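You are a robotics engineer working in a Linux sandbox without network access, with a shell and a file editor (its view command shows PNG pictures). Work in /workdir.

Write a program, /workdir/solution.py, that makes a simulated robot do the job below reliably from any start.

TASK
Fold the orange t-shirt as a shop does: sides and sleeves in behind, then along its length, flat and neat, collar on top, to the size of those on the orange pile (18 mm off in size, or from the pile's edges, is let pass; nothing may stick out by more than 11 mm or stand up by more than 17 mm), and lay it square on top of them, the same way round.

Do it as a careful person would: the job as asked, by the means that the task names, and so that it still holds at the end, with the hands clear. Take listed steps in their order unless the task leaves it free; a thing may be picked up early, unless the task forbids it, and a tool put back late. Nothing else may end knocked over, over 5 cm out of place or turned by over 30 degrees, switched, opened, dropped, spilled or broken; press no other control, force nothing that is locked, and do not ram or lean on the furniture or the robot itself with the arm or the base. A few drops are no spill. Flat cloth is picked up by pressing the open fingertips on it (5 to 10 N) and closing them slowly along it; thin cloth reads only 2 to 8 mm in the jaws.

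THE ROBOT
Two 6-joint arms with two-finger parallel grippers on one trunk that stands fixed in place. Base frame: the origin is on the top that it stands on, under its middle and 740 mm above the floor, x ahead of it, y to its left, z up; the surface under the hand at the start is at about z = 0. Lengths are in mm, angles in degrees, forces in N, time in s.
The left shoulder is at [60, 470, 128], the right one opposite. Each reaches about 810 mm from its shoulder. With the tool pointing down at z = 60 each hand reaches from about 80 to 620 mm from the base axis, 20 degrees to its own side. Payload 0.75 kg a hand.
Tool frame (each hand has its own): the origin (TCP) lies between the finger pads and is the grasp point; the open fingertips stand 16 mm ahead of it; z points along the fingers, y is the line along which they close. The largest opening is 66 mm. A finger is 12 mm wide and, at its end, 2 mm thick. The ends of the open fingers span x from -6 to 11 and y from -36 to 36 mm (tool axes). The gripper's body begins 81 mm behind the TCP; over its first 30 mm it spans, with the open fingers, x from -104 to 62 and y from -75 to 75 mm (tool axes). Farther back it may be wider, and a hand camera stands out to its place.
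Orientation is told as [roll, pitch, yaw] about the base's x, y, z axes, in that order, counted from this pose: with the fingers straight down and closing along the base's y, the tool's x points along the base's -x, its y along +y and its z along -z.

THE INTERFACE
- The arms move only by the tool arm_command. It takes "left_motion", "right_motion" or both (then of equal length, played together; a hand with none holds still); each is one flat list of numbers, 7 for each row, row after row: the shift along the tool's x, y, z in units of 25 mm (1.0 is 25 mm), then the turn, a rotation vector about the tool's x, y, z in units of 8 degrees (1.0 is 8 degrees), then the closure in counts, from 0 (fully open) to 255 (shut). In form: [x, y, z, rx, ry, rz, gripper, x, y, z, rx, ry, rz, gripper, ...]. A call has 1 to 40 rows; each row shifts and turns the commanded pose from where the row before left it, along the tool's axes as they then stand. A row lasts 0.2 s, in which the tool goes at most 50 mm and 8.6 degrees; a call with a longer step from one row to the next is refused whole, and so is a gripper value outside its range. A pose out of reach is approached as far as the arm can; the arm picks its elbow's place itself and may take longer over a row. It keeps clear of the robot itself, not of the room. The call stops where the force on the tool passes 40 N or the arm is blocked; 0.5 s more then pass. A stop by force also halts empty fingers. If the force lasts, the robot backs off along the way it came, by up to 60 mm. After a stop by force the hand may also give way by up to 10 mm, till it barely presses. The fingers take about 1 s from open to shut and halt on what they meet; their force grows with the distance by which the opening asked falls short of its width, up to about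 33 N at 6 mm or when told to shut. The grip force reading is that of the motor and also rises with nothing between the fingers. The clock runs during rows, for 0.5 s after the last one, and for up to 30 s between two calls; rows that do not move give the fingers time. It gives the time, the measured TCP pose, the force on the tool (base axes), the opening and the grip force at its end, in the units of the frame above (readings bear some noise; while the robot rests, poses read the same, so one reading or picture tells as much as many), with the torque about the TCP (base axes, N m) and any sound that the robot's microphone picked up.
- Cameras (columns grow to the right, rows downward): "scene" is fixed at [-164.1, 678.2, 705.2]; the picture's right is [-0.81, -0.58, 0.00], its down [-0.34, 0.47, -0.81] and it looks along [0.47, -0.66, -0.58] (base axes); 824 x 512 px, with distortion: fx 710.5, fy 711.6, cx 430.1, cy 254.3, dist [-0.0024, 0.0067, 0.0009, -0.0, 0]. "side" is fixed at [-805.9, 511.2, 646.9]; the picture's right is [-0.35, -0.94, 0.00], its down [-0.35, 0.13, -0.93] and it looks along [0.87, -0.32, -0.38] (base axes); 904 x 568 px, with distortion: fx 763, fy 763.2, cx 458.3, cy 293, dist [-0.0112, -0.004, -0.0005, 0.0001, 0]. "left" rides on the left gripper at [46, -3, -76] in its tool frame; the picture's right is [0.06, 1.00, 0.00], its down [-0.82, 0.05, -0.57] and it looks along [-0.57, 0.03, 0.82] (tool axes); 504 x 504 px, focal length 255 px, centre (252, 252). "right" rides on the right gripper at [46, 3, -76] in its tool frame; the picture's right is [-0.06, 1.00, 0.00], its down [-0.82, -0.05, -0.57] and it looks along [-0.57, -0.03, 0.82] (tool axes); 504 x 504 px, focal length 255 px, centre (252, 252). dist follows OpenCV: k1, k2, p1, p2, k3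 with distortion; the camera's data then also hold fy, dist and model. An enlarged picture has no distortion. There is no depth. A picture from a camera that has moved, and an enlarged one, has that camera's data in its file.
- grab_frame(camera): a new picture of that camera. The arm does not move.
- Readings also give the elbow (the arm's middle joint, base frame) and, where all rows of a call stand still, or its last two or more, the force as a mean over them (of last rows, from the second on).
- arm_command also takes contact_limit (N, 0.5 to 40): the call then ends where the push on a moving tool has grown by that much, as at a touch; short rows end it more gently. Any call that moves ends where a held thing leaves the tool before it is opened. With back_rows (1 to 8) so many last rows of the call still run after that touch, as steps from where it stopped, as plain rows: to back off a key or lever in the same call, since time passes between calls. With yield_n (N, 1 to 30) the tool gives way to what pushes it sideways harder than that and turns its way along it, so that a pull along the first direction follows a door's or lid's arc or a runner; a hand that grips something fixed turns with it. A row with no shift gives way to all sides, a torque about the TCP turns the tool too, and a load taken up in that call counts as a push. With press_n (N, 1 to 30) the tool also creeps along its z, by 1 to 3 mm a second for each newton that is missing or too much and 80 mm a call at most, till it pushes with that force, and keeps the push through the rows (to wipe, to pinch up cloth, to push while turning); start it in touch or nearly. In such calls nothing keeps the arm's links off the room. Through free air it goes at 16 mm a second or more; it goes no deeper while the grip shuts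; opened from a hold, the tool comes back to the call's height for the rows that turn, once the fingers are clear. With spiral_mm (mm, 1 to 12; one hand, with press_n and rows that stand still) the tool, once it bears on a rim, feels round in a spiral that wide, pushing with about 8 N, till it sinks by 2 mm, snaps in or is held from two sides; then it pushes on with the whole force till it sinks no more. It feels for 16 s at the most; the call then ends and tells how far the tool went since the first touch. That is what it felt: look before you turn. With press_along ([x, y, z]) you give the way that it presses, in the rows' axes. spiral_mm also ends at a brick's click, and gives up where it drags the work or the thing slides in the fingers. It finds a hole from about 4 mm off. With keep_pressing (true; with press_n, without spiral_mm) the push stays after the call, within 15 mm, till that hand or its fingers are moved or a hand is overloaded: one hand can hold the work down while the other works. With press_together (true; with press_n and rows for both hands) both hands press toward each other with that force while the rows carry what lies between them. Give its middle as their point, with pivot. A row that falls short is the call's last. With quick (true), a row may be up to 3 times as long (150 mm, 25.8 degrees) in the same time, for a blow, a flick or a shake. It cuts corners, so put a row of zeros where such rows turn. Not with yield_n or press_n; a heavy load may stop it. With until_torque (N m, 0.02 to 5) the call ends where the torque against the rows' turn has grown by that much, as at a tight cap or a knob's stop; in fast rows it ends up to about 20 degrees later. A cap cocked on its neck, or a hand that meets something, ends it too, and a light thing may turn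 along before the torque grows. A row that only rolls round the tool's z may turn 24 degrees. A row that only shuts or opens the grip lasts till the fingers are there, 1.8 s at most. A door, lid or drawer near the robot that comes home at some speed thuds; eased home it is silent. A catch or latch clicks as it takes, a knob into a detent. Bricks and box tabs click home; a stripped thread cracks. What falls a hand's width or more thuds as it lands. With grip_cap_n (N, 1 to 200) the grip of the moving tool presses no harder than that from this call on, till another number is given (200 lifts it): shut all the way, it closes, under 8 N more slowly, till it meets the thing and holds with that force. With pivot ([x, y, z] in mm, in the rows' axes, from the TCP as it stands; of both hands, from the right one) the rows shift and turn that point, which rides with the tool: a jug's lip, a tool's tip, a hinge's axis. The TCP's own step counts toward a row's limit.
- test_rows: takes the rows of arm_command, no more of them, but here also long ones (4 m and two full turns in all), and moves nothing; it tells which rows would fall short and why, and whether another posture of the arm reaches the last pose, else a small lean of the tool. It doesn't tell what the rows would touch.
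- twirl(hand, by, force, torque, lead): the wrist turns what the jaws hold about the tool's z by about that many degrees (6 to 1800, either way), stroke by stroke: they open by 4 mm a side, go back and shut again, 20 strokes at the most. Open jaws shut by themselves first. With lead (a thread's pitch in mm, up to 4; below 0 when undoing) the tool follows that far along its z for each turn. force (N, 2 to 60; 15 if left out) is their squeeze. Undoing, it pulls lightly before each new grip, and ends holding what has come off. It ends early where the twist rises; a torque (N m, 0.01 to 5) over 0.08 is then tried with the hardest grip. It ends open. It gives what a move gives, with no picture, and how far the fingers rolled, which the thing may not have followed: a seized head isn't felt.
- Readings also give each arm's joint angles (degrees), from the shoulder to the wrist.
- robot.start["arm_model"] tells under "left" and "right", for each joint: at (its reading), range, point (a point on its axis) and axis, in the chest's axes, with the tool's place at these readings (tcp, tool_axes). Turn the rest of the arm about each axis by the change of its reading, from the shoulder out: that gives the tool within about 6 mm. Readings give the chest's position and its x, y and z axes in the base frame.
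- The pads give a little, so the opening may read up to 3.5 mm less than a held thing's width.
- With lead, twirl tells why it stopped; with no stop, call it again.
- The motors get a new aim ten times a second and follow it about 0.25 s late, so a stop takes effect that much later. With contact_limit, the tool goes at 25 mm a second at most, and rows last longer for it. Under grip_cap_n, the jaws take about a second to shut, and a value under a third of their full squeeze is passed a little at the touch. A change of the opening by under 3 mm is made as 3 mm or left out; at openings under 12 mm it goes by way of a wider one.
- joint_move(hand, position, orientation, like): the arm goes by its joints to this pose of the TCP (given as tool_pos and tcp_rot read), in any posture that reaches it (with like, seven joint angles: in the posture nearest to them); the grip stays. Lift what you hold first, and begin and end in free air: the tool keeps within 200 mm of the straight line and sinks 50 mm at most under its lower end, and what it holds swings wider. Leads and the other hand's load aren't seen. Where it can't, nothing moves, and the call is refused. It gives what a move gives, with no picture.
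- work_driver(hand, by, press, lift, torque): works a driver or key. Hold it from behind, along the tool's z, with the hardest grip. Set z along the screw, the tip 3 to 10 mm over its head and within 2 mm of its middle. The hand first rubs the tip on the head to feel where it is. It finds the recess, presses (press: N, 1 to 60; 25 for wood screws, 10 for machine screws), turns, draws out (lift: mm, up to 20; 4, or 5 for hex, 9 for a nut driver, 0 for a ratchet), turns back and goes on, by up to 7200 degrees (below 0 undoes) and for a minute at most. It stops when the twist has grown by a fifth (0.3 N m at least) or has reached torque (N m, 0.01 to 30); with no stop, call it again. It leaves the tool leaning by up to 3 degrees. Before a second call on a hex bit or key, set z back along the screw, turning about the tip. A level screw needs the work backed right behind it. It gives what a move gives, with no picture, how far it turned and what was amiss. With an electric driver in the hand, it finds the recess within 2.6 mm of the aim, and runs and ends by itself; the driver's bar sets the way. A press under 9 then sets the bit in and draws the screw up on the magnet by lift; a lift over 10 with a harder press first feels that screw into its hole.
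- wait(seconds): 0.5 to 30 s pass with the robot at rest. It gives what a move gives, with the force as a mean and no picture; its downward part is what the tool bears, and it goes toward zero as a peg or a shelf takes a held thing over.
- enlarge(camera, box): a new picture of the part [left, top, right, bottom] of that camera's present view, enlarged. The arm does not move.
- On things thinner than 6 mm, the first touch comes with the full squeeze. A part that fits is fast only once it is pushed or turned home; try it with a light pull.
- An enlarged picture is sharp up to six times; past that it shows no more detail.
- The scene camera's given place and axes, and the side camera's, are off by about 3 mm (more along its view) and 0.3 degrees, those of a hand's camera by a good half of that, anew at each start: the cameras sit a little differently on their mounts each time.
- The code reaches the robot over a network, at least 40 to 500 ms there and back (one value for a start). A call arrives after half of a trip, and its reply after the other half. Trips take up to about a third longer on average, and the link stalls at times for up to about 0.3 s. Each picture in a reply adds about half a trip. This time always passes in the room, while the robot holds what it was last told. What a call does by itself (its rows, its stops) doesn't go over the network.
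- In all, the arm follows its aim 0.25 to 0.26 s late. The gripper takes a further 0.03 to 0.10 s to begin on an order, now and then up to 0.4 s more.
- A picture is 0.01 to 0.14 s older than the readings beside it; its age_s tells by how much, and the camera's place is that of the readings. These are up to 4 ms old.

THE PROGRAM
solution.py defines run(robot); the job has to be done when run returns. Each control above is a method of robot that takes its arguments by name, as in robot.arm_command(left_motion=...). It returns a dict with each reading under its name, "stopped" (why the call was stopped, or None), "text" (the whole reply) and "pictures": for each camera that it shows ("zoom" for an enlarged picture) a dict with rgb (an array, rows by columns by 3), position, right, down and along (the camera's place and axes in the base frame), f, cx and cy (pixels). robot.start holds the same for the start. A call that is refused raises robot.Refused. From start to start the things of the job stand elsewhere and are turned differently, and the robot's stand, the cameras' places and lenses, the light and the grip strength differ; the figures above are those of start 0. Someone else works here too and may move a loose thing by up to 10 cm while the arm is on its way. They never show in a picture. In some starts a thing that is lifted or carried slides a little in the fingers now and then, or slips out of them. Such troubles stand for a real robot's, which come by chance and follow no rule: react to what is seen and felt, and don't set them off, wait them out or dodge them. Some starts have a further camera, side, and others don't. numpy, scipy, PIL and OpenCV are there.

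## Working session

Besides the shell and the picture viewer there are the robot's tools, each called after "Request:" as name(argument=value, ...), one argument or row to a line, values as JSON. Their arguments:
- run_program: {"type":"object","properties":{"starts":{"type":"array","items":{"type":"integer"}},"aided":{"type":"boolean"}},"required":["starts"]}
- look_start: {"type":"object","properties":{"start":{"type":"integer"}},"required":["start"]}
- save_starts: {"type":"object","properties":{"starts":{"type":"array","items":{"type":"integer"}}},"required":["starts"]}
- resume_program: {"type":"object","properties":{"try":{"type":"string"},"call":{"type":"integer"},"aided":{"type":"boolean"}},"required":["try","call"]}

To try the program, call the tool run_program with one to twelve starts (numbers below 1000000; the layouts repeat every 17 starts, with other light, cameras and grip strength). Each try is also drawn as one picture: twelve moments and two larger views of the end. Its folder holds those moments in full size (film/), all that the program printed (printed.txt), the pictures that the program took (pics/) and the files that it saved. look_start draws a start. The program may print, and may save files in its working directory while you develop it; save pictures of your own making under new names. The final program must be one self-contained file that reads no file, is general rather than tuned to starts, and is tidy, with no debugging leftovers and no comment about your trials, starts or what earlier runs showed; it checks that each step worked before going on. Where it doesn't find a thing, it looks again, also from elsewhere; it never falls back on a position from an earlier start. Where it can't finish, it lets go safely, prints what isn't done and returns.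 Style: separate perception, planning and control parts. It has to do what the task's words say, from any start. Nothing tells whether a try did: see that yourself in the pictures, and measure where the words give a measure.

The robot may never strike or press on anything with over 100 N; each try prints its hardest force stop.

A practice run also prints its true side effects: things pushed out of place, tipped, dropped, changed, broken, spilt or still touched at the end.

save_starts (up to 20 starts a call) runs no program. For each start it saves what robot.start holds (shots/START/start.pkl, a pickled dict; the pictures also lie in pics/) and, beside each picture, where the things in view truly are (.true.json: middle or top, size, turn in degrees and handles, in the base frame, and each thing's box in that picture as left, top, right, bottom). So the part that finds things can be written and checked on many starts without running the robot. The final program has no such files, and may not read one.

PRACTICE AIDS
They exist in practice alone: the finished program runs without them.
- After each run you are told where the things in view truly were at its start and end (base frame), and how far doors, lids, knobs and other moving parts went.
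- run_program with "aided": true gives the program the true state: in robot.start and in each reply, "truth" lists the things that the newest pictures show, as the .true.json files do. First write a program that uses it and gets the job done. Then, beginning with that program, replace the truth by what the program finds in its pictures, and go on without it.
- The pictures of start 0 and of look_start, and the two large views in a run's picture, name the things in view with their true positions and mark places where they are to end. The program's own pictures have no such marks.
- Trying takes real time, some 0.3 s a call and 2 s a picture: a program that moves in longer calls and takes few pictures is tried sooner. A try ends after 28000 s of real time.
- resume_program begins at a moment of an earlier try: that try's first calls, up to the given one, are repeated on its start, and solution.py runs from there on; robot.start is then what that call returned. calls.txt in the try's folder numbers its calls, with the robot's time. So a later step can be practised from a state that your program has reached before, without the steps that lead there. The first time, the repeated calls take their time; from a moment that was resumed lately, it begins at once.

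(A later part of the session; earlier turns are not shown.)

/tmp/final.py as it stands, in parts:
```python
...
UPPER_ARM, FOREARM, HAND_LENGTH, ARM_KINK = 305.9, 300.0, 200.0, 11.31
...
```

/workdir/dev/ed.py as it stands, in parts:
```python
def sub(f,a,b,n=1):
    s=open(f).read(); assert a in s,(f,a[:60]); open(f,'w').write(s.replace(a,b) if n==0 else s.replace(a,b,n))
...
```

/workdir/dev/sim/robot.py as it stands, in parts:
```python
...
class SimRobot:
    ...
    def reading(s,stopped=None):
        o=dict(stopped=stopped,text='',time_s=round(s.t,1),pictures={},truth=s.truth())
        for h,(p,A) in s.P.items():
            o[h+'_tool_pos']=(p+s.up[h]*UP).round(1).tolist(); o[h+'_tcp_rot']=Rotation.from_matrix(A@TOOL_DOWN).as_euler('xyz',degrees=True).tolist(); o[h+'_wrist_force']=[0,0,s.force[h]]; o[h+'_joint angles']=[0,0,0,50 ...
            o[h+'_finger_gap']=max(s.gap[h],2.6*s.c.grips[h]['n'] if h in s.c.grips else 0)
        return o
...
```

```bash
cd /workdir; wc -l src/*; cat dev/build.sh dev/final.sh; cat dev/e9.py; ls runs | tail -20
```

```text
    26 src/00_head.py
   195 src/10_geometry.py
   210 src/20_camera.py
    85 src/30_map.py
   197 src/35_pile.py
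   233 src/40_shirt.py
    99 src/45_folded.py
   293 src/50_armplan.py
   170 src/52_routes.py
   271 src/55_site.py
    92 src/57_moves.py
   148 src/70_rig.py
   148 src/75_skills.py
   398 src/80_job.py
  2565 total
#!/bin/bash
cd /workdir; cat src/*.py "$@" > solution.py; python3 -c "
import ast;ast.parse(open('solution.py').read())"; date
#!/bin/bash
cd /workdir; cat src/*.py | grep -v '#dev$' > ${1:-solution.py}; python3 -c "
import ast;ast.parse(open('${1:-solution.py}').read())"; grep -n -E "trace|truth|DEV|V\[" ${1:-solution.py}; wc -l ${1:-solution.py}; date

# ---- development recorder ----
import pickle as _pickle, time as _time, traceback as _tb
class Recorder:
    def __init__(s,robot):
        s._r=robot; s.start=robot.start; s.Refused=robot.Refused; s.log=[('start',{},s._slim(robot.start))]; s.truth=robot.start.get('truth'); s.f=open('trace.txt','w'); s.t=0; s.t0=_time.time(); s.extra={}
    def _slim(s,o):
        o=dict(o); o['pictures']={c:{**p,'rgb':cv2.imencode('.png',p['rgb'])[1].tobytes()} for c,p in o.get('pictures',{}).items()}; return o
    def note(s,*a):
        t=' '.join(str(np.round(x,1).tolist()) if isinstance(x,(np.ndarray,float)) else str(x) for x in a); s.f.write(f'# {t}\n'); s.f.flush(); s.log.append(('note',{},t))
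    def __getattr__(s,name):
        def call(**k):
            t=_time.time(); o=getattr(s._r,name)(**k); dt=_time.time()-t
            s.log.append((name,k,s._slim(o))); s.truth=o.get('truth') or s.truth
            n=sum(1 for e in s.log if e[0] not in('note','start'))
            if 'left_tool_pos' in o:
                hs=[h for h in HANDS if h+'_motion' in k] or HANDS
                odd=[l for l in o['text'].split('\n') if not l.startswith(('time_s','left_','right_','chest','left joints','right joints'))]
                s.f.write(f"{n} {name} rows={len(k.get(hs[0]+'_motion',[]))//7} t={o['time_s']} real={dt:.0f} { {a:b for a,b in k.items() if 'motion' not in a} } "+' '.join(f"{h[0]}:{o[h+'_tool_pos']} F{o[h+'_wrist_force']} g{o[h+'_finger_gap']}" for h in hs)+(f" STOP {o['stopped']}" if o['stopped'] else '')+(' '+str(odd) if odd else '')+'\n')
            else: s.f.write(f"{n} {name} {k} real={dt:.0f}\n")
            s.f.flush(); return o
        return call
    def shirt(s):
        return [t for t in s.truth if t['name']=='orange t-shirt'][0]
    def close(s):
        _pickle.dump((s.log,s.extra),open('log.pkl','wb')); print('real',round(_time.time()-s.t0))
def DEV_zoom(job,tag,centre,half):
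    rig=job.rig
    for name,pic in rig.robot.start['pictures'].items():
        if name in HANDS: continue
        v=View(name,pic,rig.calibration); px=v.project(np.vstack([at_height(centre+heading(np.arange(0,360,30.))*half,z) for z in(0.,70.)])); H,W=v.rgb.shape[:2]
        lo,hi=np.maximum(px.min(0),0),np.minimum(px.max(0),[W,H])
        if (hi-lo>40).all():
            try: rig.zoom(name,[*lo,*hi])
            except Exception as e: trace('zoom refused',e)
def DEV_inspected(job,n,z):
    trace('inspect',getattr(job,'tag','trouble'),n,job.pile.centre,bearing(job.pile.ahead)); job.tag='trouble'; truth()
def DEV_packet(job,views,tag):
    trace('looked',tag,len(views or []),job.pile.centre,bearing(job.pile.ahead)); truth()
_run=run
def run(robot):
    global trace, truth
    rec=Recorder(robot); trace=rec.note
    def truth():
        for t in rec.truth or []:
            if t['name']=='orange t-shirt': rec.note('truth',np.array(t['own_corners']+[t['neck']]),100*t['lies_open'],t['top_z'])
            elif t['name'].startswith('folded'): rec.note('ptruth',np.array(t['centre']),t['yaw']+90)
    try: DEV_main(rec)
    except Exception: print(_tb.format_exc()[-900:])
    finally: rec.close()
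def DEV_main(rec): _run(rec)
019_start6
019_start7
019_start9
020_start5
021_start24
021_start27
021_start34
021_start35
021_start37
021_start39
021_start40
021_start42
021_start46
021_start47
021_start48
021_start50
022_start48
023_start48
024_start42
025_start42
```

```bash
cd /workdir; cat src/70_rig.py
```

```text
# =============================================================================
# Control
# =============================================================================

OPEN, SHUT = 0, 255
JOINT_FRICTION = 3.2                         # N; it shows as an upward force on a hand that moves down


def closure_for(opening):
    return int(round(255 * (1 - opening / FULL_OPENING)))


def stepped(pose, row):
    tcp, axes = pose
    return tcp + axes @ row[:3], axes @ from_rotvec(row[3:6])


class Rig:
    """The two arms and the cameras, in true (calibrated) coordinates."""

    def __init__(self, robot):
        self.robot = robot
        self.reading = robot.start
        self.calibration = Calibration(robot.start)
        self.aim = {hand: read_pose(robot.start, hand) for hand in HANDS}
        self.closure = {hand: closure_for(min(self.gap(hand), FULL_OPENING)) for hand in HANDS}

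    def gap(self, hand):
        return self.reading[hand + "_finger_gap"]

    def pressure(self, hand):
        """The force with which a hand that has come down presses on what is under it."""
        return self.reading[hand + "_wrist_force"][2] - JOINT_FRICTION

    def joints(self, hand):
        return inverse(hand, *read_pose(self.reading, hand)) + self.calibration.joint_offsets(hand)

    def pose(self, hand):
        return forward(hand, self.joints(hand))

    def target(self, hand):
        """The pose that the hand was last told to take."""
        return forward(hand, inverse(hand, *self.aim[hand]) + self.calibration.joint_offsets(hand))

    def tip(self, hand):
        tcp, axes = self.pose(hand)
        return tcp + TIP * axes[:, 2]

    def look(self, camera):
        return View(camera, self.robot.grab_frame(camera=camera)["pictures"][camera], self.calibration)

    def zoom(self, camera, box):
        reply = self.robot.enlarge(camera=camera, box=[int(edge) for edge in box])
        return View(camera, reply["pictures"]["zoom"], self.calibration)

    def send(self, rows, **options):
        """Play rows (shift, turn and closure for each hand); returns how many were played before the call ended."""
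        motions = {hand + "_motion": np.round(np.asarray(part, float) / [25, 25, 25, 8, 8, 8, 1], 5).ravel().tolist()
                   for hand, part in rows.items()}
        try:
            self.reading = self.robot.arm_command(**motions, **options)
        except self.robot.Refused as refusal:
            self.reading = self.robot.wait(seconds=0.5)
            self.aim.update({hand: read_pose(self.reading, hand) for hand in rows})
            raise Trouble("the robot refused a move") from refusal
        aims = {hand: list(itertools.accumulate(part, stepped, initial=self.aim[hand])) for hand, part in rows.items()}
        stopped = self.reading["stopped"]
        ends = [int(row) for row in re.findall(r"(?:stopped in|as the arm can:) row (\d+)", self.reading["text"])]
        played = min(ends + [len(part) for part in rows.values() if not (stopped and ends)],
                     key=lambda row: sum(norm(aims[hand][row][0] - read_pose(self.reading, hand)[0]) for hand in rows))
        for hand, part in rows.items():
            self.closure[hand] = int(part[played - 1][6])
            rebased = stopped or "press_n" in options or hand + " hand out of reach" in self.reading["text"]
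            self.aim[hand] = read_pose(self.reading, hand) if rebased else aims[hand][played]
        if stopped and "held thing" not in stopped:
            raise Trouble("the arms were stopped on their way")
        return played

    def follow(self, paths, speed=45.0, turning=8.0, closure=None, rest=0, **options):
        """Move the hands together along their paths, at most `speed` mm and `turning` degrees a row."""
        count = max(len(path.tcp) for path in paths.values())
        paths = {hand: path.stretched(count) for hand, path in paths.items()}
        effort = np.max([path.effort(speed, turning) for path in paths.values()], 0)
        effort = np.r_[0.0, np.cumsum(effort + 1e-6)]
        steps = np.ones(int(np.ceil(effort[-1] + 0.8 * (effort[-1] > 1.2))))
        steps[[0, -1]] = 0.6
        index = np.r_[np.interp(np.cumsum(steps) / steps.sum() * effort[-1], effort, np.arange(count)), [count - 1.0] * rest]
        while len(index):
            rows = {}
            for hand, path in paths.items():
                told = self._as_told(hand, path.at(index[:40]))
                rows[hand] = np.column_stack([told, np.full(len(told), (closure or {}).get(hand, self.closure[hand]))])
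            longest = max(max(norm(part[:, :3]).max() / 50.0, norm(part[:, 3:6]).max() / 8.6) for part in rows.values())
            index = index[self.send(rows, **options, **({"quick": True} if longest > 0.995 else {})):]

    def _as_told(self, hand, path):
        """The steps, in the tool's own axes, that make the true hand pass through these poses."""
        joints = nearest_joints(hand, path.tcp, path.axes) - self.calibration.joint_offsets(hand)
        joints = nearest_joints(hand, *forward(hand, joints))
        told = straight_path(self.aim[hand]) + Path(*forward(hand, joints))
        before = np.swapaxes(told.axes[:-1], 1, 2)
        return np.column_stack([np.einsum("nij,nj->ni", before, np.diff(told.tcp, axis=0)),
                                to_rotvec(before @ told.axes[1:])])

    def travel(self, goals, closure=None, rest=0):
        """Move empty hands through the air to these poses, one after the other if they would meet."""
        self.mend_elbows(goals)
        paths = {hand: free_path(hand, self.target(hand), goal, floor=130.0) for hand, goal in goals.items()}
        turns = [list(paths)]
        if len(paths) == 2:
            spheres = {hand: arm_spheres(hand, path.tcp, path.axes) for hand, path in paths.items()}
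            if arms_gap(*spheres.values())[3:-3].min() < 5.0:
                first = max(paths, key=lambda hand: min(arms_gap(spheres[hand], spheres[OTHER[hand]][0]).min(),
                                                        arms_gap(spheres[hand][-1], spheres[OTHER[hand]]).min()))
                turns = [[first], [OTHER[first]]]
        for hands in turns:
            self.follow({hand: paths[hand] for hand in hands}, speed=70.0, turning=16.0, closure=closure, rest=rest)
        self.mend_elbows(goals)

    def mend_elbows(self, goals):
        """Take an arm whose elbow has gone past straight to its goal by its joints, with the elbow up again."""
        for hand, goal in goals.items():
            if self.reading[hand + "_joint angles"][3] < ARM_KINK + 2.0:
                joints = nearest_joints(hand, *goal) - self.calibration.joint_offsets(hand)
                tcp, axes = forward(hand, joints)
                angles = Rotation.from_matrix(axes @ TOOL_DOWN).as_euler("xyz", degrees=True)
                like = np.insert(joints * [-SIDE[hand], 1, 1, -SIDE[hand], 1, -SIDE[hand]], 2, 0.0)
                with suppress(self.robot.Refused):
                    self.reading = self.robot.joint_move(hand=hand, position=tcp.tolist(), orientation=angles.tolist(), like=like.tolist())
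                    self.aim[hand] = read_pose(self.reading, hand) if self.reading["stopped"] else (tcp, axes)

    def shift(self, shifts, **options):
        """Move the hands by these vectors without turning them."""
        paths = {}
        for hand, vector in shifts.items():
            tcp, axes = self.target(hand)
            paths[hand] = straight_path((tcp, axes), (tcp + vector, axes))
        self.follow(paths, **options)

    def fingers(self, closures, rows=4):
        """Open or shut the fingers over so many rows, in which the hands all but stand still."""
        steps = np.outer((-1.0) ** np.arange(rows + 1), [0.0, 0.0, 0.6, 0.0, 0.0, 0.0])
        share = np.minimum(np.arange(1, rows + 2) / rows, 1.0)
        ramps = {hand: np.column_stack([steps, np.round(self.closure[hand] + share * (goal - self.closure[hand]))])
                 for hand, goal in closures.items()}
        if self.send(ramps) < rows:
            self.send({hand: np.r_[np.zeros(6), goal][None] for hand, goal in closures.items()})
```

```bash
cd /workdir; cat src/80_job.py src/75_skills.py
```

```text
# =============================================================================
# The job
# =============================================================================

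WHOLE_TABLE = at_height(np.mgrid[-20:800:80, -600:601:80].reshape(2, -1).T, 0.0)
TIME_LIMIT, TIME_FOR_AN_ATTEMPT = 1200.0, 280.0      # s
MOST_TROUBLES = 14
MOST_SPREADING_COST, MOST_FOLDING_COST = 135.0, 80.0


class Job:
    """The steps of the job, each checked before the next."""

    def __init__(self, robot):
        self.rig = Rig(robot)
        self.hands = Handler(self.rig)
        self.reach = Reach()
        self.random = np.random.default_rng(1)
        self.table = self.site = self.top = None
        self.pile = self.mark = None         # where the pile is now, and the print that shows on top of it
        self.found = None                    # the same when the pile was first seen
        self.home = None                     # where the pile is to end, once it has been slid
        self.loaded = False                  # whether the shirt has been laid on the pile
        self.missed = []                     # places where a pinch caught nothing
        self.troubles = 0
        self.leniency = 1.0                  # by which the limits for a good fold widen as folds are rejected

    def may_go_on(self, time_needed=0.0):
        return self.rig.reading["time_s"] + time_needed < TIME_LIMIT and self.troubles < MOST_TROUBLES

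    def plan_site(self):
        self.site = Site(self.table, self.pile, self.home or self.pile, self.reach)

    # ----- looking -----

    def survey(self):
        """Calibrate, and find the table, the pile and the shirt."""
        rig, used, views = self.rig, {hand: [] for hand in HANDS}, []
        fixed = [View(name, picture, rig.calibration) for name, picture in rig.robot.start["pictures"].items() if name not in HANDS]
        for _ in range(3):
            views += self.hands.look_at(WHOLE_TABLE, used, 3)
            cloth = cloth_in_view(views)[0]
            if len(cloth) < 100:
                continue
            close = self.hands.look_at(spots_around(cloth, 25.0, 30.0, 35.0), used, 3)
            views += close
            agreement = calibrate(rig.calibration, views[-14:] + fixed)
            trace("calib", 100 * agreement); rig.robot.extra['cal'] = rig.calibration.values  #dev
            self.found = find_pile(views[-12:]) if agreement > 0.5 else None
            if self.found:
                self.pile, self.mark = self.found
                self.table, self.top = find_table(views), TopView(close, pile=self.pile)
                trace("pile", self.pile.centre, bearing(self.pile.ahead), self.pile.local(self.mark.centre), self.mark.height); rig.robot.extra['pile'] = vars(self.pile); truth()  #dev
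                return
        raise Trouble("the shirt and the pile were not found")

    def print_on_pile(self, views):
        """The print that was last seen on top of the pile, as these views show it; None if they don't."""
        mark = find_print(views, self.mark.centre, self.mark.height)
        if mark and self.loaded:
            mark.ahead = self.mark.ahead     # the text curls round the soft shirt's fold, and tells no direction
        alike = mark and abs(mark.height - self.mark.height) < 16.0 and abs(mark.offset_from(self.mark)[1]) < 35.0
        return mark if alike else None

    def move_pile(self, pile):
        self.pile, self.mark = pile, self.mark.moved_like(self.pile, pile)

    def locate_pile(self, expected):
        """Look for the pile where it is expected; returns whether it was seen."""
        self.move_pile(expected)
        used, views = {hand: [] for hand in HANDS}, []
        for margin in (160.0, 200.0, 260.0):
            views += self.hands.look_at(spots_around([self.mark.centre], margin, self.mark.height), used, 2)
            mark = self.print_on_pile(views)
            if mark:
                self.pile, self.mark = self.pile.moved_like(self.mark, mark), mark
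                trace("pileat", self.pile.centre, bearing(self.pile.ahead), mark.height, len(views)); truth()  #dev
                return True
        trace("pile unseen")  #dev
        return False

    def inspect(self, places, z=3.0):
        """Look at the shirt, which should be at these places, till all its outline is seen."""
        used = {hand: [] for hand in HANDS}
        views = self.hands.look_at(spots_around(places, 70.0, 0.0, 55.0), used, 2)
        mark = self.print_on_pile(views)
        if mark and mark.offset_from(self.mark)[0] > 20.0:
            self.locate_pile(self.pile.moved_like(self.mark, mark))
            self.plan_site()
        for _ in range(3):
            self.top = TopView(views, z=z, pile=self.pile)
            unseen = self.top.unseen_rim() if self.top.shows_cloth() else WHOLE_TABLE
            if len(unseen) < 40:
                break
            views += self.hands.look_at(spots_around(unseen, 130.0), used)
        DEV_inspected(self, len(views), z)  #dev

    def recover(self, trouble, places):
        """Put down what is held after a step has failed, and look at the shirt anew."""
        print("Trying again, since %s." % trouble)
        trace("trouble", trouble)  #dev
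        self.troubles += 1
        lifted = any(self.rig.tip(hand)[2] > 70.0 for hand in self.hands.holding)
        self.missed += [self.rig.tip(hand) for hand in self.hands.empty()]
        self.hands.put_down()
        self.inspect(spots_around([MIDDLE], 250.0) if lifted or not len(places) else places)

    def doubt(self, points):
        """A cost for pinching again where a pinch has caught nothing."""
        return 12.0 * sum(norm(points - place).min() < 35.0 for place in self.missed)

    # ----- moving the pile -----

    def slide_pile(self, goal, tolerance=NEAR_ENOUGH):
        """Slide the pile till it is near a place; returns whether it was seen where it ended."""
        seen = False
        height, force = (PILE_HEIGHT + 12.0, 14.0) if self.loaded else (PILE_HEIGHT - 1.0, 11.0)
        for _ in range(4):
            plan = plan_drag(self.pile, goal, height) if self.pile.offset_from(goal)[0] > tolerance else None
            if plan is None:
                break
            hand, path = plan
            self.home, shift = self.home or self.pile, (path.tcp[-1] - path.tcp[0])[:2]
            try:
                self.hands.drag(hand, path, force)
            except Trouble:
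                self.hands.put_down()
                shift = shift / 2
            seen = self.locate_pile(replace(self.pile, centre=self.pile.centre + shift))
        return seen or self.locate_pile(self.pile)

    def make_room(self):
        """Slide the pile aside if it lies where the shirt has to be spread."""
        self.plan_site()
        goal = self.site.parking(self.top.places())
        trace("park", goal.centre)  #dev
        if self.pile.offset_from(goal)[0] > 60.0:
            self.slide_pile(goal, 60.0)
            self.plan_site()

    def fetch_pile(self, strip):
        """Slide the pile to where both hands reach over it."""
        if self.home is None:
            self.locate_pile(self.pile)
            self.home = home_between(self.found[0], self.pile)
        self.plan_site()
        grasp, room = waist_grasp(self.top, strip), replace(strip, length=strip.length + 20.0, width=strip.width + 30.0)
        goals = (goal for goal in self.site.stagings_beside(room) if plan_stacking(grasp, self.site.on_left, strip, goal, self.home))
        goal = next(goals, None)
        if goal is None:
            raise Trouble("the hands can't carry the shirt to the pile")
        trace("fetch", goal.centre)  #dev
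        if not self.slide_pile(goal):
            raise Trouble("the pile isn't seen")

    def pile_is_home(self):
        return self.home is None or (np.abs(self.pile.offset_from(self.home)) < [35.0, 25.0]).all()

    # ----- spreading -----

    def pinch_alone(self, hand, pinch, top=None):
        tilt, spin = pinch.posture(hand, self.pile)
        point = pinch.point if top is None else fingers_fit(top, pinch.point[:2], spin + 90.0, Touch.opening, 24.0)
        self.hands.pinch({hand: fingertip_pose(point, tilt, spin)})

    def pinch_a_corner(self):
        """Pinch a corner of the cloth that stands well out, or else its part on the pile; returns the hand that has it."""
        options = [(-300.0, Pinch(at_height(corner, PILE_HEIGHT + 6.0), 0.0, 90.0), None)
                   for corner in [*self.pile.corners(-40.0), self.pile.centre]]
        if self.top.shows_cloth():
            options += [(score - 15 * self.site.crowding(pinch.point[None], 45.0, 25.0), pinch, self.top)
                        for score, pinch in corner_pinches(self.top)]
        _, hand, pinch, top = max(
            ((score - 10 * self.doubt(pinch.point[None]) - 6 * pinch.cost(hand, self.pile) - self.random.uniform(0, 25), hand, pinch, top)
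             for score, pinch, top in options for hand in HANDS), key=lambda option: option[0])
        self.pinch_alone(hand, pinch, top)
        if self.loaded:
            self.loaded, self.mark = False, self.found[1].moved_like(self.found[0], self.pile)
        return hand

    def draw_out(self, hand):
        """Let the cloth hang from one hand, draw it out on the table and pinch its far end with the other."""
        line, other = self.site.for_drawing_out(hand), OTHER[hand]
        self.hands.carry(plan_drawing_out(hand, *self.hands.start_of(hand), line, self.pile), 48.0)
        used = {other: []}
        for margin in (90.0, 200.0):
            views = self.hands.look_at(spots_around(line.point(np.arange(0, 200, 40.0), 0.0), margin), used)
            top = TopView(views, pile=self.pile)
            trace("tail", len(views)); truth()  #dev
            if top.shows_cloth(2000.0):
                self.pinch_alone(other, tail_pinch(top, self.rig.tip(hand)), top)
                return norm(self.rig.tip("left") - self.rig.tip("right"))
        raise Trouble("the cloth's end isn't seen")

    def shake_out(self):
        """Find two far corners of the cloth by letting it hang, and lay it out by them."""
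        hand = self.pinch_a_corner()
        span = self.draw_out(hand)
        for wanted in (505.0, 440.0):
            trace("span", span)  #dev
            if span > wanted:
                break
            self.hands.let_go([hand])
            self.rig.travel({hand: parked(hand)})
            hand = OTHER[hand]
            span = self.draw_out(hand)
        frame = self.site.for_shaking_out(span)
        trace("shake", span, frame.centre, bearing(frame.ahead)); self.tag = "shake"  #dev
        self.hands.carry(plan_shaking_out({hand: self.hands.start_of(hand) for hand in HANDS}, span, frame, self.site), 45.0)
        self.hands.let_go(HANDS)
        self.inspect(np.vstack([frame.point(-depth, np.linspace(-1, 1, 9) * (span / 2 - 0.4 * depth)) for depth in (0, 100, 200, 300)]))

    def lay_out(self, seen, tried):
        """Lay the shirt out by the best grasp, less readily by one that was tried; returns its frame, or None if none serves."""
        options = []
        for (onward, grasp), hand in itertools.product(spreading_grasps(seen, tried[-1].hold if tried else None), HANDS):
            goal, cost = self.site.placements.best(self.site.laying_cost(grasp.hold, hand))
            cost += self.site.grasp_cost(grasp, hand) + self.doubt(grasp.points)
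            options.append((cost + onward + 40.0 * sum(done.hold is grasp.hold for done in tried), grasp, hand, goal))
        trace("options", [(round(min(o[0], 999)), o[1].hold is BY_HEM, o[2][0]) for o in options])  #dev
        for cost, grasp, hand, goal in sorted(options, key=lambda option: option[0])[:5]:
            paths = plan_lay_in_frame(grasp, hand, goal, self.pile) if cost < MOST_SPREADING_COST else None
            if paths:
                self.tag = 'hem' if grasp.hold is BY_HEM else 'sleeve'  #dev
                trace("lay", self.tag, hand, grasp.points, goal.centre, bearing(goal.ahead), grasp.face_up, grasp.more_leeway, grasp.more_depth)  #dev
                self.hands.lay(paths, grasp.hold, goal)
                tried.append(grasp)
                self.inspect(goal.point(*np.vstack([PATTERN.points[::10], 0.5 * PATTERN.points[::20]]).T))
                return goal
        return None

    # ----- folding -----

    def fold_first_side(self, flat):
        """Fold one side of the flat shirt in behind; returns the strip to expect and that side, or None if the arms can't."""
        site, options = self.site, []
        for grasp, hand in itertools.product([side_grasp(self.top, flat, side) for side in (1, -1)], HANDS):
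            cost = site.grasp_cost(grasp, hand) + self.doubt(grasp.points)
            if cost < MOST_FOLDING_COST:
                goal, laying = site.for_first_fold(grasp.hold, hand)
                tucking = site.tucking_cost(grasp.hold, hand)[site.placements.distance(flat).argmin()] + IMPOSSIBLE * (not site.suits_waist(flat))
                options += [(cost + laying, grasp, hand, goal), (cost + tucking, grasp, hand, flat)]
        trace("first options", [(round(min(o[0], 999)), int(o[1].hold.way[1]), o[2][0], o[3] is flat) for o in options])  #dev
        for cost, grasp, hand, goal in sorted(options, key=lambda option: option[0])[:3]:
            paths = (plan_tuck if goal is flat else plan_lay_in_frame)(grasp, hand, goal, self.pile) if cost < MOST_FOLDING_COST else None
            if paths:
                trace("first", goal is flat, hand, grasp.hold.way[1], grasp.points, goal.centre, bearing(goal.ahead)); self.tag = "first"  #dev
                self.hands.lay(paths, grasp.hold, goal)
                self.inspect(goal.point(*PATTERN.points[::10].T), 6.0)
                return goal, int(grasp.hold.way[1])
        return None

    def fold_second_side(self, expected, done):
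        """Fold the other side in behind, to suit the first; returns the strip, or None if a fold is amiss."""
        for _ in range(3):
            strip = measure_half_folded(self.top, expected, done, self.leniency)
            if strip is None:
                return None
            grasp = side_grasp(self.top, strip, -done)
            hands = sorted(HANDS, key=lambda hand: self.site.grasp_cost(grasp, hand))
            paths = plan_tuck(grasp, hands[0], strip, self.pile) or plan_tuck(grasp, hands[1], strip, self.pile)
            if paths is None:
                return None
            try:
                trace("second", hands[0], grasp.points, strip.centre, bearing(strip.ahead)); self.tag = "strip"  #dev
                self.hands.lay(paths, grasp.hold, strip)
            except Trouble as trouble:
                self.recover(trouble, strip.point(*PATTERN.points[::10].T))
                continue
            self.inspect(strip.covering(), 9.0)
            return measure_strip(self.top, strip, self.leniency)
        return None

    def make_strip(self, spoilt):
        """Spread the shirt, from scratch if it is spoilt, and fold both its sides in behind; returns the strip that is left."""
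        tried, laid = [], None
        while self.may_go_on():
            try:
                stays_up = bool(laid) and tried[-1].hold is BY_HEM and tried[-1].face_up
                seen = Sighting(self.top, laid, stays_up) if self.top.shows_cloth() and not spoilt else None
                trace("seen", *(["collar" * bool(seen.collar), "hem" * bool(seen.hem), seen.hem and seen.hem.width, "up" * seen.face_up, "flat" * bool(seen.flat)] if seen else []))  #dev
                folded = seen and seen.flat and self.fold_first_side(seen.flat)
                if folded:
                    spoilt = True
                    strip = self.fold_second_side(*folded)
                    if strip:
                        return strip
                    self.leniency += 0.15
                laid = self.lay_out(seen, tried) if seen and not spoilt else None
                if laid is None:
                    self.shake_out()
                    spoilt, tried = False, []
            except Trouble as trouble:
                laid = None
                self.recover(trouble, self.top.places())
        raise Trouble("the shirt could not be spread and folded")

    # ----- stacking -----

    def stack(self, strip):
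        """Fold the strip along its length as it is laid on the pile."""
        while strip and self.troubles < MOST_TROUBLES:
            grasp = waist_grasp(self.top, strip)
            paths = plan_stacking(grasp, self.site.on_left, strip, self.pile, self.home)
            if paths is None:
                raise Trouble("the hands can't carry the shirt to the pile")
            try:
                trace("stack", grasp.points, strip.centre, bearing(strip.ahead), self.pile.centre, bearing(self.pile.ahead))  #dev
                self.hands.lay(paths, BY_WAIST, self.pile)
                self.loaded, self.top, self.mark = True, TopView([]), replace(self.mark, height=LOADED_HEIGHT)
                return
            except Trouble as trouble:
                self.recover(trouble, strip.covering())
                strip = measure_strip(self.top, strip, self.leniency)
        raise Trouble("the shirt came undone on its way to the pile")

    def pat_humps(self, views):
        """Press down the humps that these views show on the folded shirt; returns whether there were any."""
        humps = find_humps(top_surface(views, self.pile), 10.0)
        for hump in humps:
            place = self.pile.point(*np.clip(self.pile.local(hump), 32.0 - PILE_SIZE / 2, PILE_SIZE / 2 - 32.0))
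            pat = Pinch(at_height(place, PILE_HEIGHT + 12.0), 0.0, 90.0)
            hand = min(HANDS, key=lambda hand: pat.cost(hand, self.pile))
            trace("pat", self.pile.local(hump), hump[2])  #dev
            try:
                self.hands.pat(hand, fingertip_pose(pat.point, *pat.posture(hand, self.pile)))
            except Trouble:
                self.hands.put_down()
        return bool(humps)

    def smooth_packet(self):
        """Flatten the folded shirt and check it, twice if it seems amiss; raises Trouble if it is."""
        used, views = {hand: [] for hand in HANDS}, []
        for _ in range(2):
            views += self.hands.look_round(self.pile, used)
            DEV_packet(self, views, 'stacked')  #dev
            if self.pat_humps(views):
                used = {hand: [] for hand in HANDS}
                views = self.hands.look_round(self.pile, used)
                DEV_packet(self, views, 'patted')  #dev
            mark = find_print(views, self.pile.centre, LOADED_HEIGHT)
            self.mark = replace(mark, ahead=self.pile.ahead) if mark else self.mark
            fault = packet_fault(views, mark, self.pile)
            trace("packet", len(views), fault, *([self.pile.local(mark.centre), mark.offset_from(self.pile)[1], mark.height] if mark else []))  #dev
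            if fault is None:
                return
        raise Trouble(fault)

    def return_pile(self):
        """Slide the pile, with the shirt on it, back to its place; raises Trouble if the shirt has slid on it."""
        if self.pile.offset_from(self.home)[0] > NEAR_ENOUGH:
            seen = self.slide_pile(self.home)
            views = self.hands.look_round(self.pile, {hand: [] for hand in HANDS})
            DEV_packet(self, views, 'back')  #dev
            if not seen or np.median(overhangs(views, self.pile, PILE_HEIGHT + 6.0), 1).max() > OFF_SIZE + 4.0:
                raise Trouble("the shirt has slid on the pile")

    def attempt(self, again):
        """Fold the shirt and lay it on the pile; returns what went wrong, or None."""
        try:
            if again and not self.loaded:
                self.inspect(spots_around([MIDDLE], 250.0))
            self.make_room()
            strip = self.make_strip(spoilt=again)
            self.fetch_pile(strip)
            self.stack(strip)
            self.smooth_packet()
            self.return_pile()
        except Trouble as trouble:
            trace("failed", trouble)  #dev
            self.troubles += 1
            self.hands.put_down()
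            return str(trouble)
        return None

    def run(self):
        """Do the job; returns what is left undone."""
        self.survey()
        fault = self.attempt(again=False)
        while fault and self.may_go_on(TIME_FOR_AN_ATTEMPT):
            print("Folding the shirt anew, since %s." % fault)
            fault = self.attempt(again=True)
        if not self.pile_is_home():
            self.slide_pile(self.home)
        self.rig.travel({hand: parked(hand) for hand in HANDS})
        return [words for words in (fault, None if self.pile_is_home() else "the pile isn't back in its place") if words]


def run(robot):
    job = Job(robot)
    try:
        undone = job.run()
    except Trouble as trouble:
        job.hands.put_down()
        undone = [str(trouble)]
    print("Not done: %s." % "; ".join(undone) if undone else "The shirt lies folded on the pile.")


class Handler:
    """What the hands can do with cloth: look at it, pinch it, carry it and let it go."""
    HOVER = 24.0

    def __init__(self, rig):
        self.rig = rig
        self.lookouts = Lookouts(rig.calibration)
        self.holding = set()

    def look_at(self, points, used, rounds=1, facing=UP):
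        """Pictures of these points by the hands in `used`, from postures that differ from those listed there."""
        rig, hands, seen, views = self.rig, list(used), np.zeros(len(points)), []
        for _ in range(rounds):
            goals = {}
            for hand in hands:
                joints, seen = self.lookouts.choose(hand, points, facing, seen, rig.joints(hand), used[hand])
                used[hand].append(joints)
                goals[hand] = forward(hand, joints)
            with suppress(Trouble):
                rig.travel(goals, closure={hand: OPEN for hand in hands}, rest=1)
            views += [rig.look(hand) for hand in hands]
        return views

    def look_round(self, pile, used):
        """Pictures of the pile's top and, from outside, of its edges."""
        places = replace(pile, length=pile.length + 50.0, width=pile.width + 50.0).covering(60.0)
        local = pile.local(places)
        outward = np.sign(local) * (np.abs(local) > PILE_SIZE / 2) @ pile.axes()
        return self.look_at(at_height(places, PILE_HEIGHT), used, 3, unit(at_height(outward, 0.6)))

    def start_of(self, hand):
        """A hand's fingertips, and its tilt and spin, from which its next path begins."""
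        tcp, axes = self.rig.target(hand)
        return tcp + TIP * axes[:, 2], tilt_and_spin(axes)

    def aim_error(self, hand, pose):
        return pose[0] + TIP * pose[1][:, 2] - self.rig.tip(hand)

    def press(self, poses, opening, force):
        """Set the open fingertips down on the cloth in these poses, and press with this force."""
        rig = self.rig
        goals = {hand: (tcp + 60.0 * UP, axes) for hand, (tcp, axes) in poses.items()}
        for hand in set(HANDS) - set(poses) - self.holding:
            goals[hand] = parked(hand)
        rig.travel(goals, closure={hand: closure_for(opening) for hand in poses})
        rig.follow({hand: straight_path(rig.target(hand), (tcp + self.HOVER * UP, axes)) for hand, (tcp, axes) in poses.items()},
                   speed=25.0)
        rig.shift({hand: self.aim_error(hand, pose) + pressing_offset(hand, *pose, force) for hand, pose in poses.items()}, speed=12.0)
        for _ in range(3):
            excess = {hand: rig.pressure(hand) - force for hand in poses}
            amends = {hand: np.clip(excess[hand], -8.0, 12.0) * compliance(hand, poses[hand][0]) * UP
                      for hand in poses if not -2.5 < excess[hand] < 6.0}
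            if not amends:
                break
            rig.shift(amends, speed=12.0, rest=1)

    def pat(self, hand, pose):
        """Press the cloth down with the open fingertips."""
        self.press({hand: pose}, 36.0, 10.0)
        self.rig.shift({hand: 70.0 * UP}, speed=25.0)

    def drag(self, hand, path, force):
        """Slide the pile along under the open fingertips, and make up for how far the soft arm trails."""
        rig = self.rig
        self.press({hand: (path.tcp[0], path.axes[0])}, FULL_OPENING, force)
        depth = rig.target(hand)[0][2] - path.tcp[0, 2]
        rig.follow({hand: Path(path.tcp + depth * UP, path.axes)}, speed=22.0, turning=6.0, press_n=force - 3.0)
        lag = self.aim_error(hand, (path.tcp[-1], path.axes[-1])) * [1, 1, 0]
        trace("dragged", lag, rig.pressure(hand))  #dev
        if norm(lag) > 9.0:
            rig.shift({hand: lag + min(norm(lag), 15.0) * unit(lag)}, speed=15.0, press_n=force - 3.0)
            trace("dragged on", self.aim_error(hand, (path.tcp[-1], path.axes[-1])), rig.pressure(hand))  #dev
        rig.shift({hand: 75.0 * UP}, speed=25.0)

    def pinch(self, poses, touch=Touch()):
        """Pinch up the cloth in these poses; raises Trouble if a hand stays empty."""
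        self.press(poses, touch.opening, touch.force)
        force = {hand: self.rig.pressure(hand) for hand in poses}  #dev
        self.holding |= set(poses)
        self.rig.fingers({hand: SHUT for hand in poses}, touch.rows)
        trace("pinched", *[x for h in poses for x in (h, self.aim_error(h, poses[h]), self.rig.gap(h), tilt_and_spin(poses[h][1])[0], force[h])])  #dev
        self.check_hold()

    def empty(self):
        """The hands that should hold cloth and don't."""
        return sorted(hand for hand in self.holding if self.rig.gap(hand) < 0.8)

    def check_hold(self):
        if self.empty():
            raise Trouble("the %s hand holds no cloth" % self.empty()[0])

    def carry(self, paths, speed):
        self.rig.follow(paths, speed=speed)
        self.check_hold()

    def lay(self, paths, hold, frame):
        """Pinch the cloth at the start of these paths, carry it along them and let it go at their end, in this frame."""
        self.pinch({hand: (path.tcp[0], path.axes[0]) for hand, path in paths.items()}, hold.touch)
        self.carry(paths, hold.speed)
        if hold not in (BY_SLEEVES, BY_HEM):
            self.rig.shift({hand: self.aim_error(hand, (path.tcp[-1], path.axes[-1])) for hand, path in paths.items()}, speed=10.0, rest=1)
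        trace("placed", *[x for h, p in paths.items() for x in (h, self.rig.tip(h), self.aim_error(h, (p.tcp[-1], p.axes[-1])), tilt_and_spin(p.axes[-1])[0], self.rig.pressure(h))])  #dev
        self.let_go(list(paths), hold.touch.release, hold.touch.stroke * hold.way @ frame.axes())

    def let_go(self, hands, opening=Touch.release, stroke=np.zeros(2)):
        """Open the fingers, draw them off the cloth along a vector, and rise."""
        self.rig.fingers({hand: closure_for(opening) for hand in hands}, rows=3)
        self.holding -= set(hands)
        paths = {}
        for hand in hands:
            tip, (tilt, spin) = self.start_of(hand)
            route = tip + at_height(np.outer([0.0, 0.5, 1.0, 1.0, 1.0], stroke), np.array([0.0, 1.0, 3.0, 35.0, 70.0]))
            paths[hand] = carry_path(hand, route, spin, tilt, None, wish=tilt)[0]
        self.rig.follow(paths, speed=25.0)

    def put_down(self):
        """Lower whatever the hands still hold towards the middle of the table, let it go, and lift them clear."""
        for hand in sorted(HANDS, key=lambda hand: (hand in self.holding, self.rig.gap(hand))):
            tip, (tilt, spin) = self.start_of(hand)
            with suppress(Trouble):
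                if hand in self.holding and hand not in self.empty() and tip[2] > 110.0:
                    route = np.linspace(tip, at_height(MIDDLE + [0.0, SIDE[hand] * 110.0], 85.0), 15)
                    self.rig.follow({hand: carry_path(hand, route, spin, tilt, None)[0]}, speed=35.0)
            with suppress(Trouble):
                if hand in self.holding or tip[2] < 110.0:
                    self.let_go([hand])
                if tip[2] > 110.0:
                    self.rig.travel({hand: parked(hand)})
        self.holding.clear()


def compliance(hand, place):
    """By how many mm the soft arm gives for each newton with which it presses on this place."""
    return (norm((place - SHOULDER[hand])[:2]) / 570.0) ** 2


def pressing_offset(hand, tcp, axes, force):
    """Where to aim from a place on the table so that the soft arm, which slides outward, presses on that place."""
    lean = np.sqrt(max(1 - axes[2, 2] ** 2, 0.0))
    touch = 1.6 + lean * (11.0 if axes[2, 0] < 0 else 6.0)
    return at_height(-0.3 * force * unit((tcp - SHOULDER[hand])[:2]), touch - force * compliance(hand, tcp))


def parked(hand):
    """A pose on the hand's own side, out of the other one's way."""
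    return np.array([330.0, SIDE[hand] * 450.0, 260.0]), TOOL_DOWN
```

```bash
cd /workdir; cat > /tmp/e.py <<'EOF'
exec(open('dev/ed.py').read())
sub('src/70_rig.py','''        for hand, goal in goals.items():
            if self.reading[hand + "_joint angles"][3] < ARM_KINK + 2.0:''','''        for _, (hand, goal) in itertools.product(range(3), goals.items()):
            if self.reading[hand + "_joint angles"][3] < ARM_KINK + 2.0:''')
EOF
cat dev/ed.py; python3 /tmp/e.py; grep -n "ARM_KINK" src/*.py | head; echo "TIME_LIMIT=700." > /tmp/v.py; dev/build.sh dev/e9.py /tmp/v.py; python3 -c "
for s in range(102,120): print(s, s%17, end='; ')"; ps aux | grep python | head
```

```text
def sub(f,a,b,n=1):
    s=open(f).read(); assert a in s,(f,a[:60]); open(f,'w').write(s.replace(a,b) if n==0 else s.replace(a,b,n))
def cut(f,a,b,new):
    s=open(f).read(); i=s.index(a); j=len(s) if b is None else s.index(b,i); open(f,'w').write(s[:i]+new+s[j:])
src/10_geometry.py:7:UPPER_ARM, FOREARM, HAND_LENGTH, ARM_KINK = 305.9, 300.0, 200.0, 11.31
src/10_geometry.py:83:    elbow = SHOULDER[hand] + UPPER_ARM * (base @ turn(1, q[1] + ARM_KINK))[..., 2]
src/10_geometry.py:107:    return np.stack([swing, upper - ARM_KINK, lower - upper + ARM_KINK,
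src/50_armplan.py:99:    return (UPPER_ARM * np.sin(np.radians(joints[..., 1] + ARM_KINK))
src/70_rig.py:124:            if self.reading[hand + "_joint angles"][3] < ARM_KINK + 2.0:
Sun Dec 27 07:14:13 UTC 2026
agent    12646  0.0  0.0   4320  2672 ?        S    07:14   0:00 grep python
```

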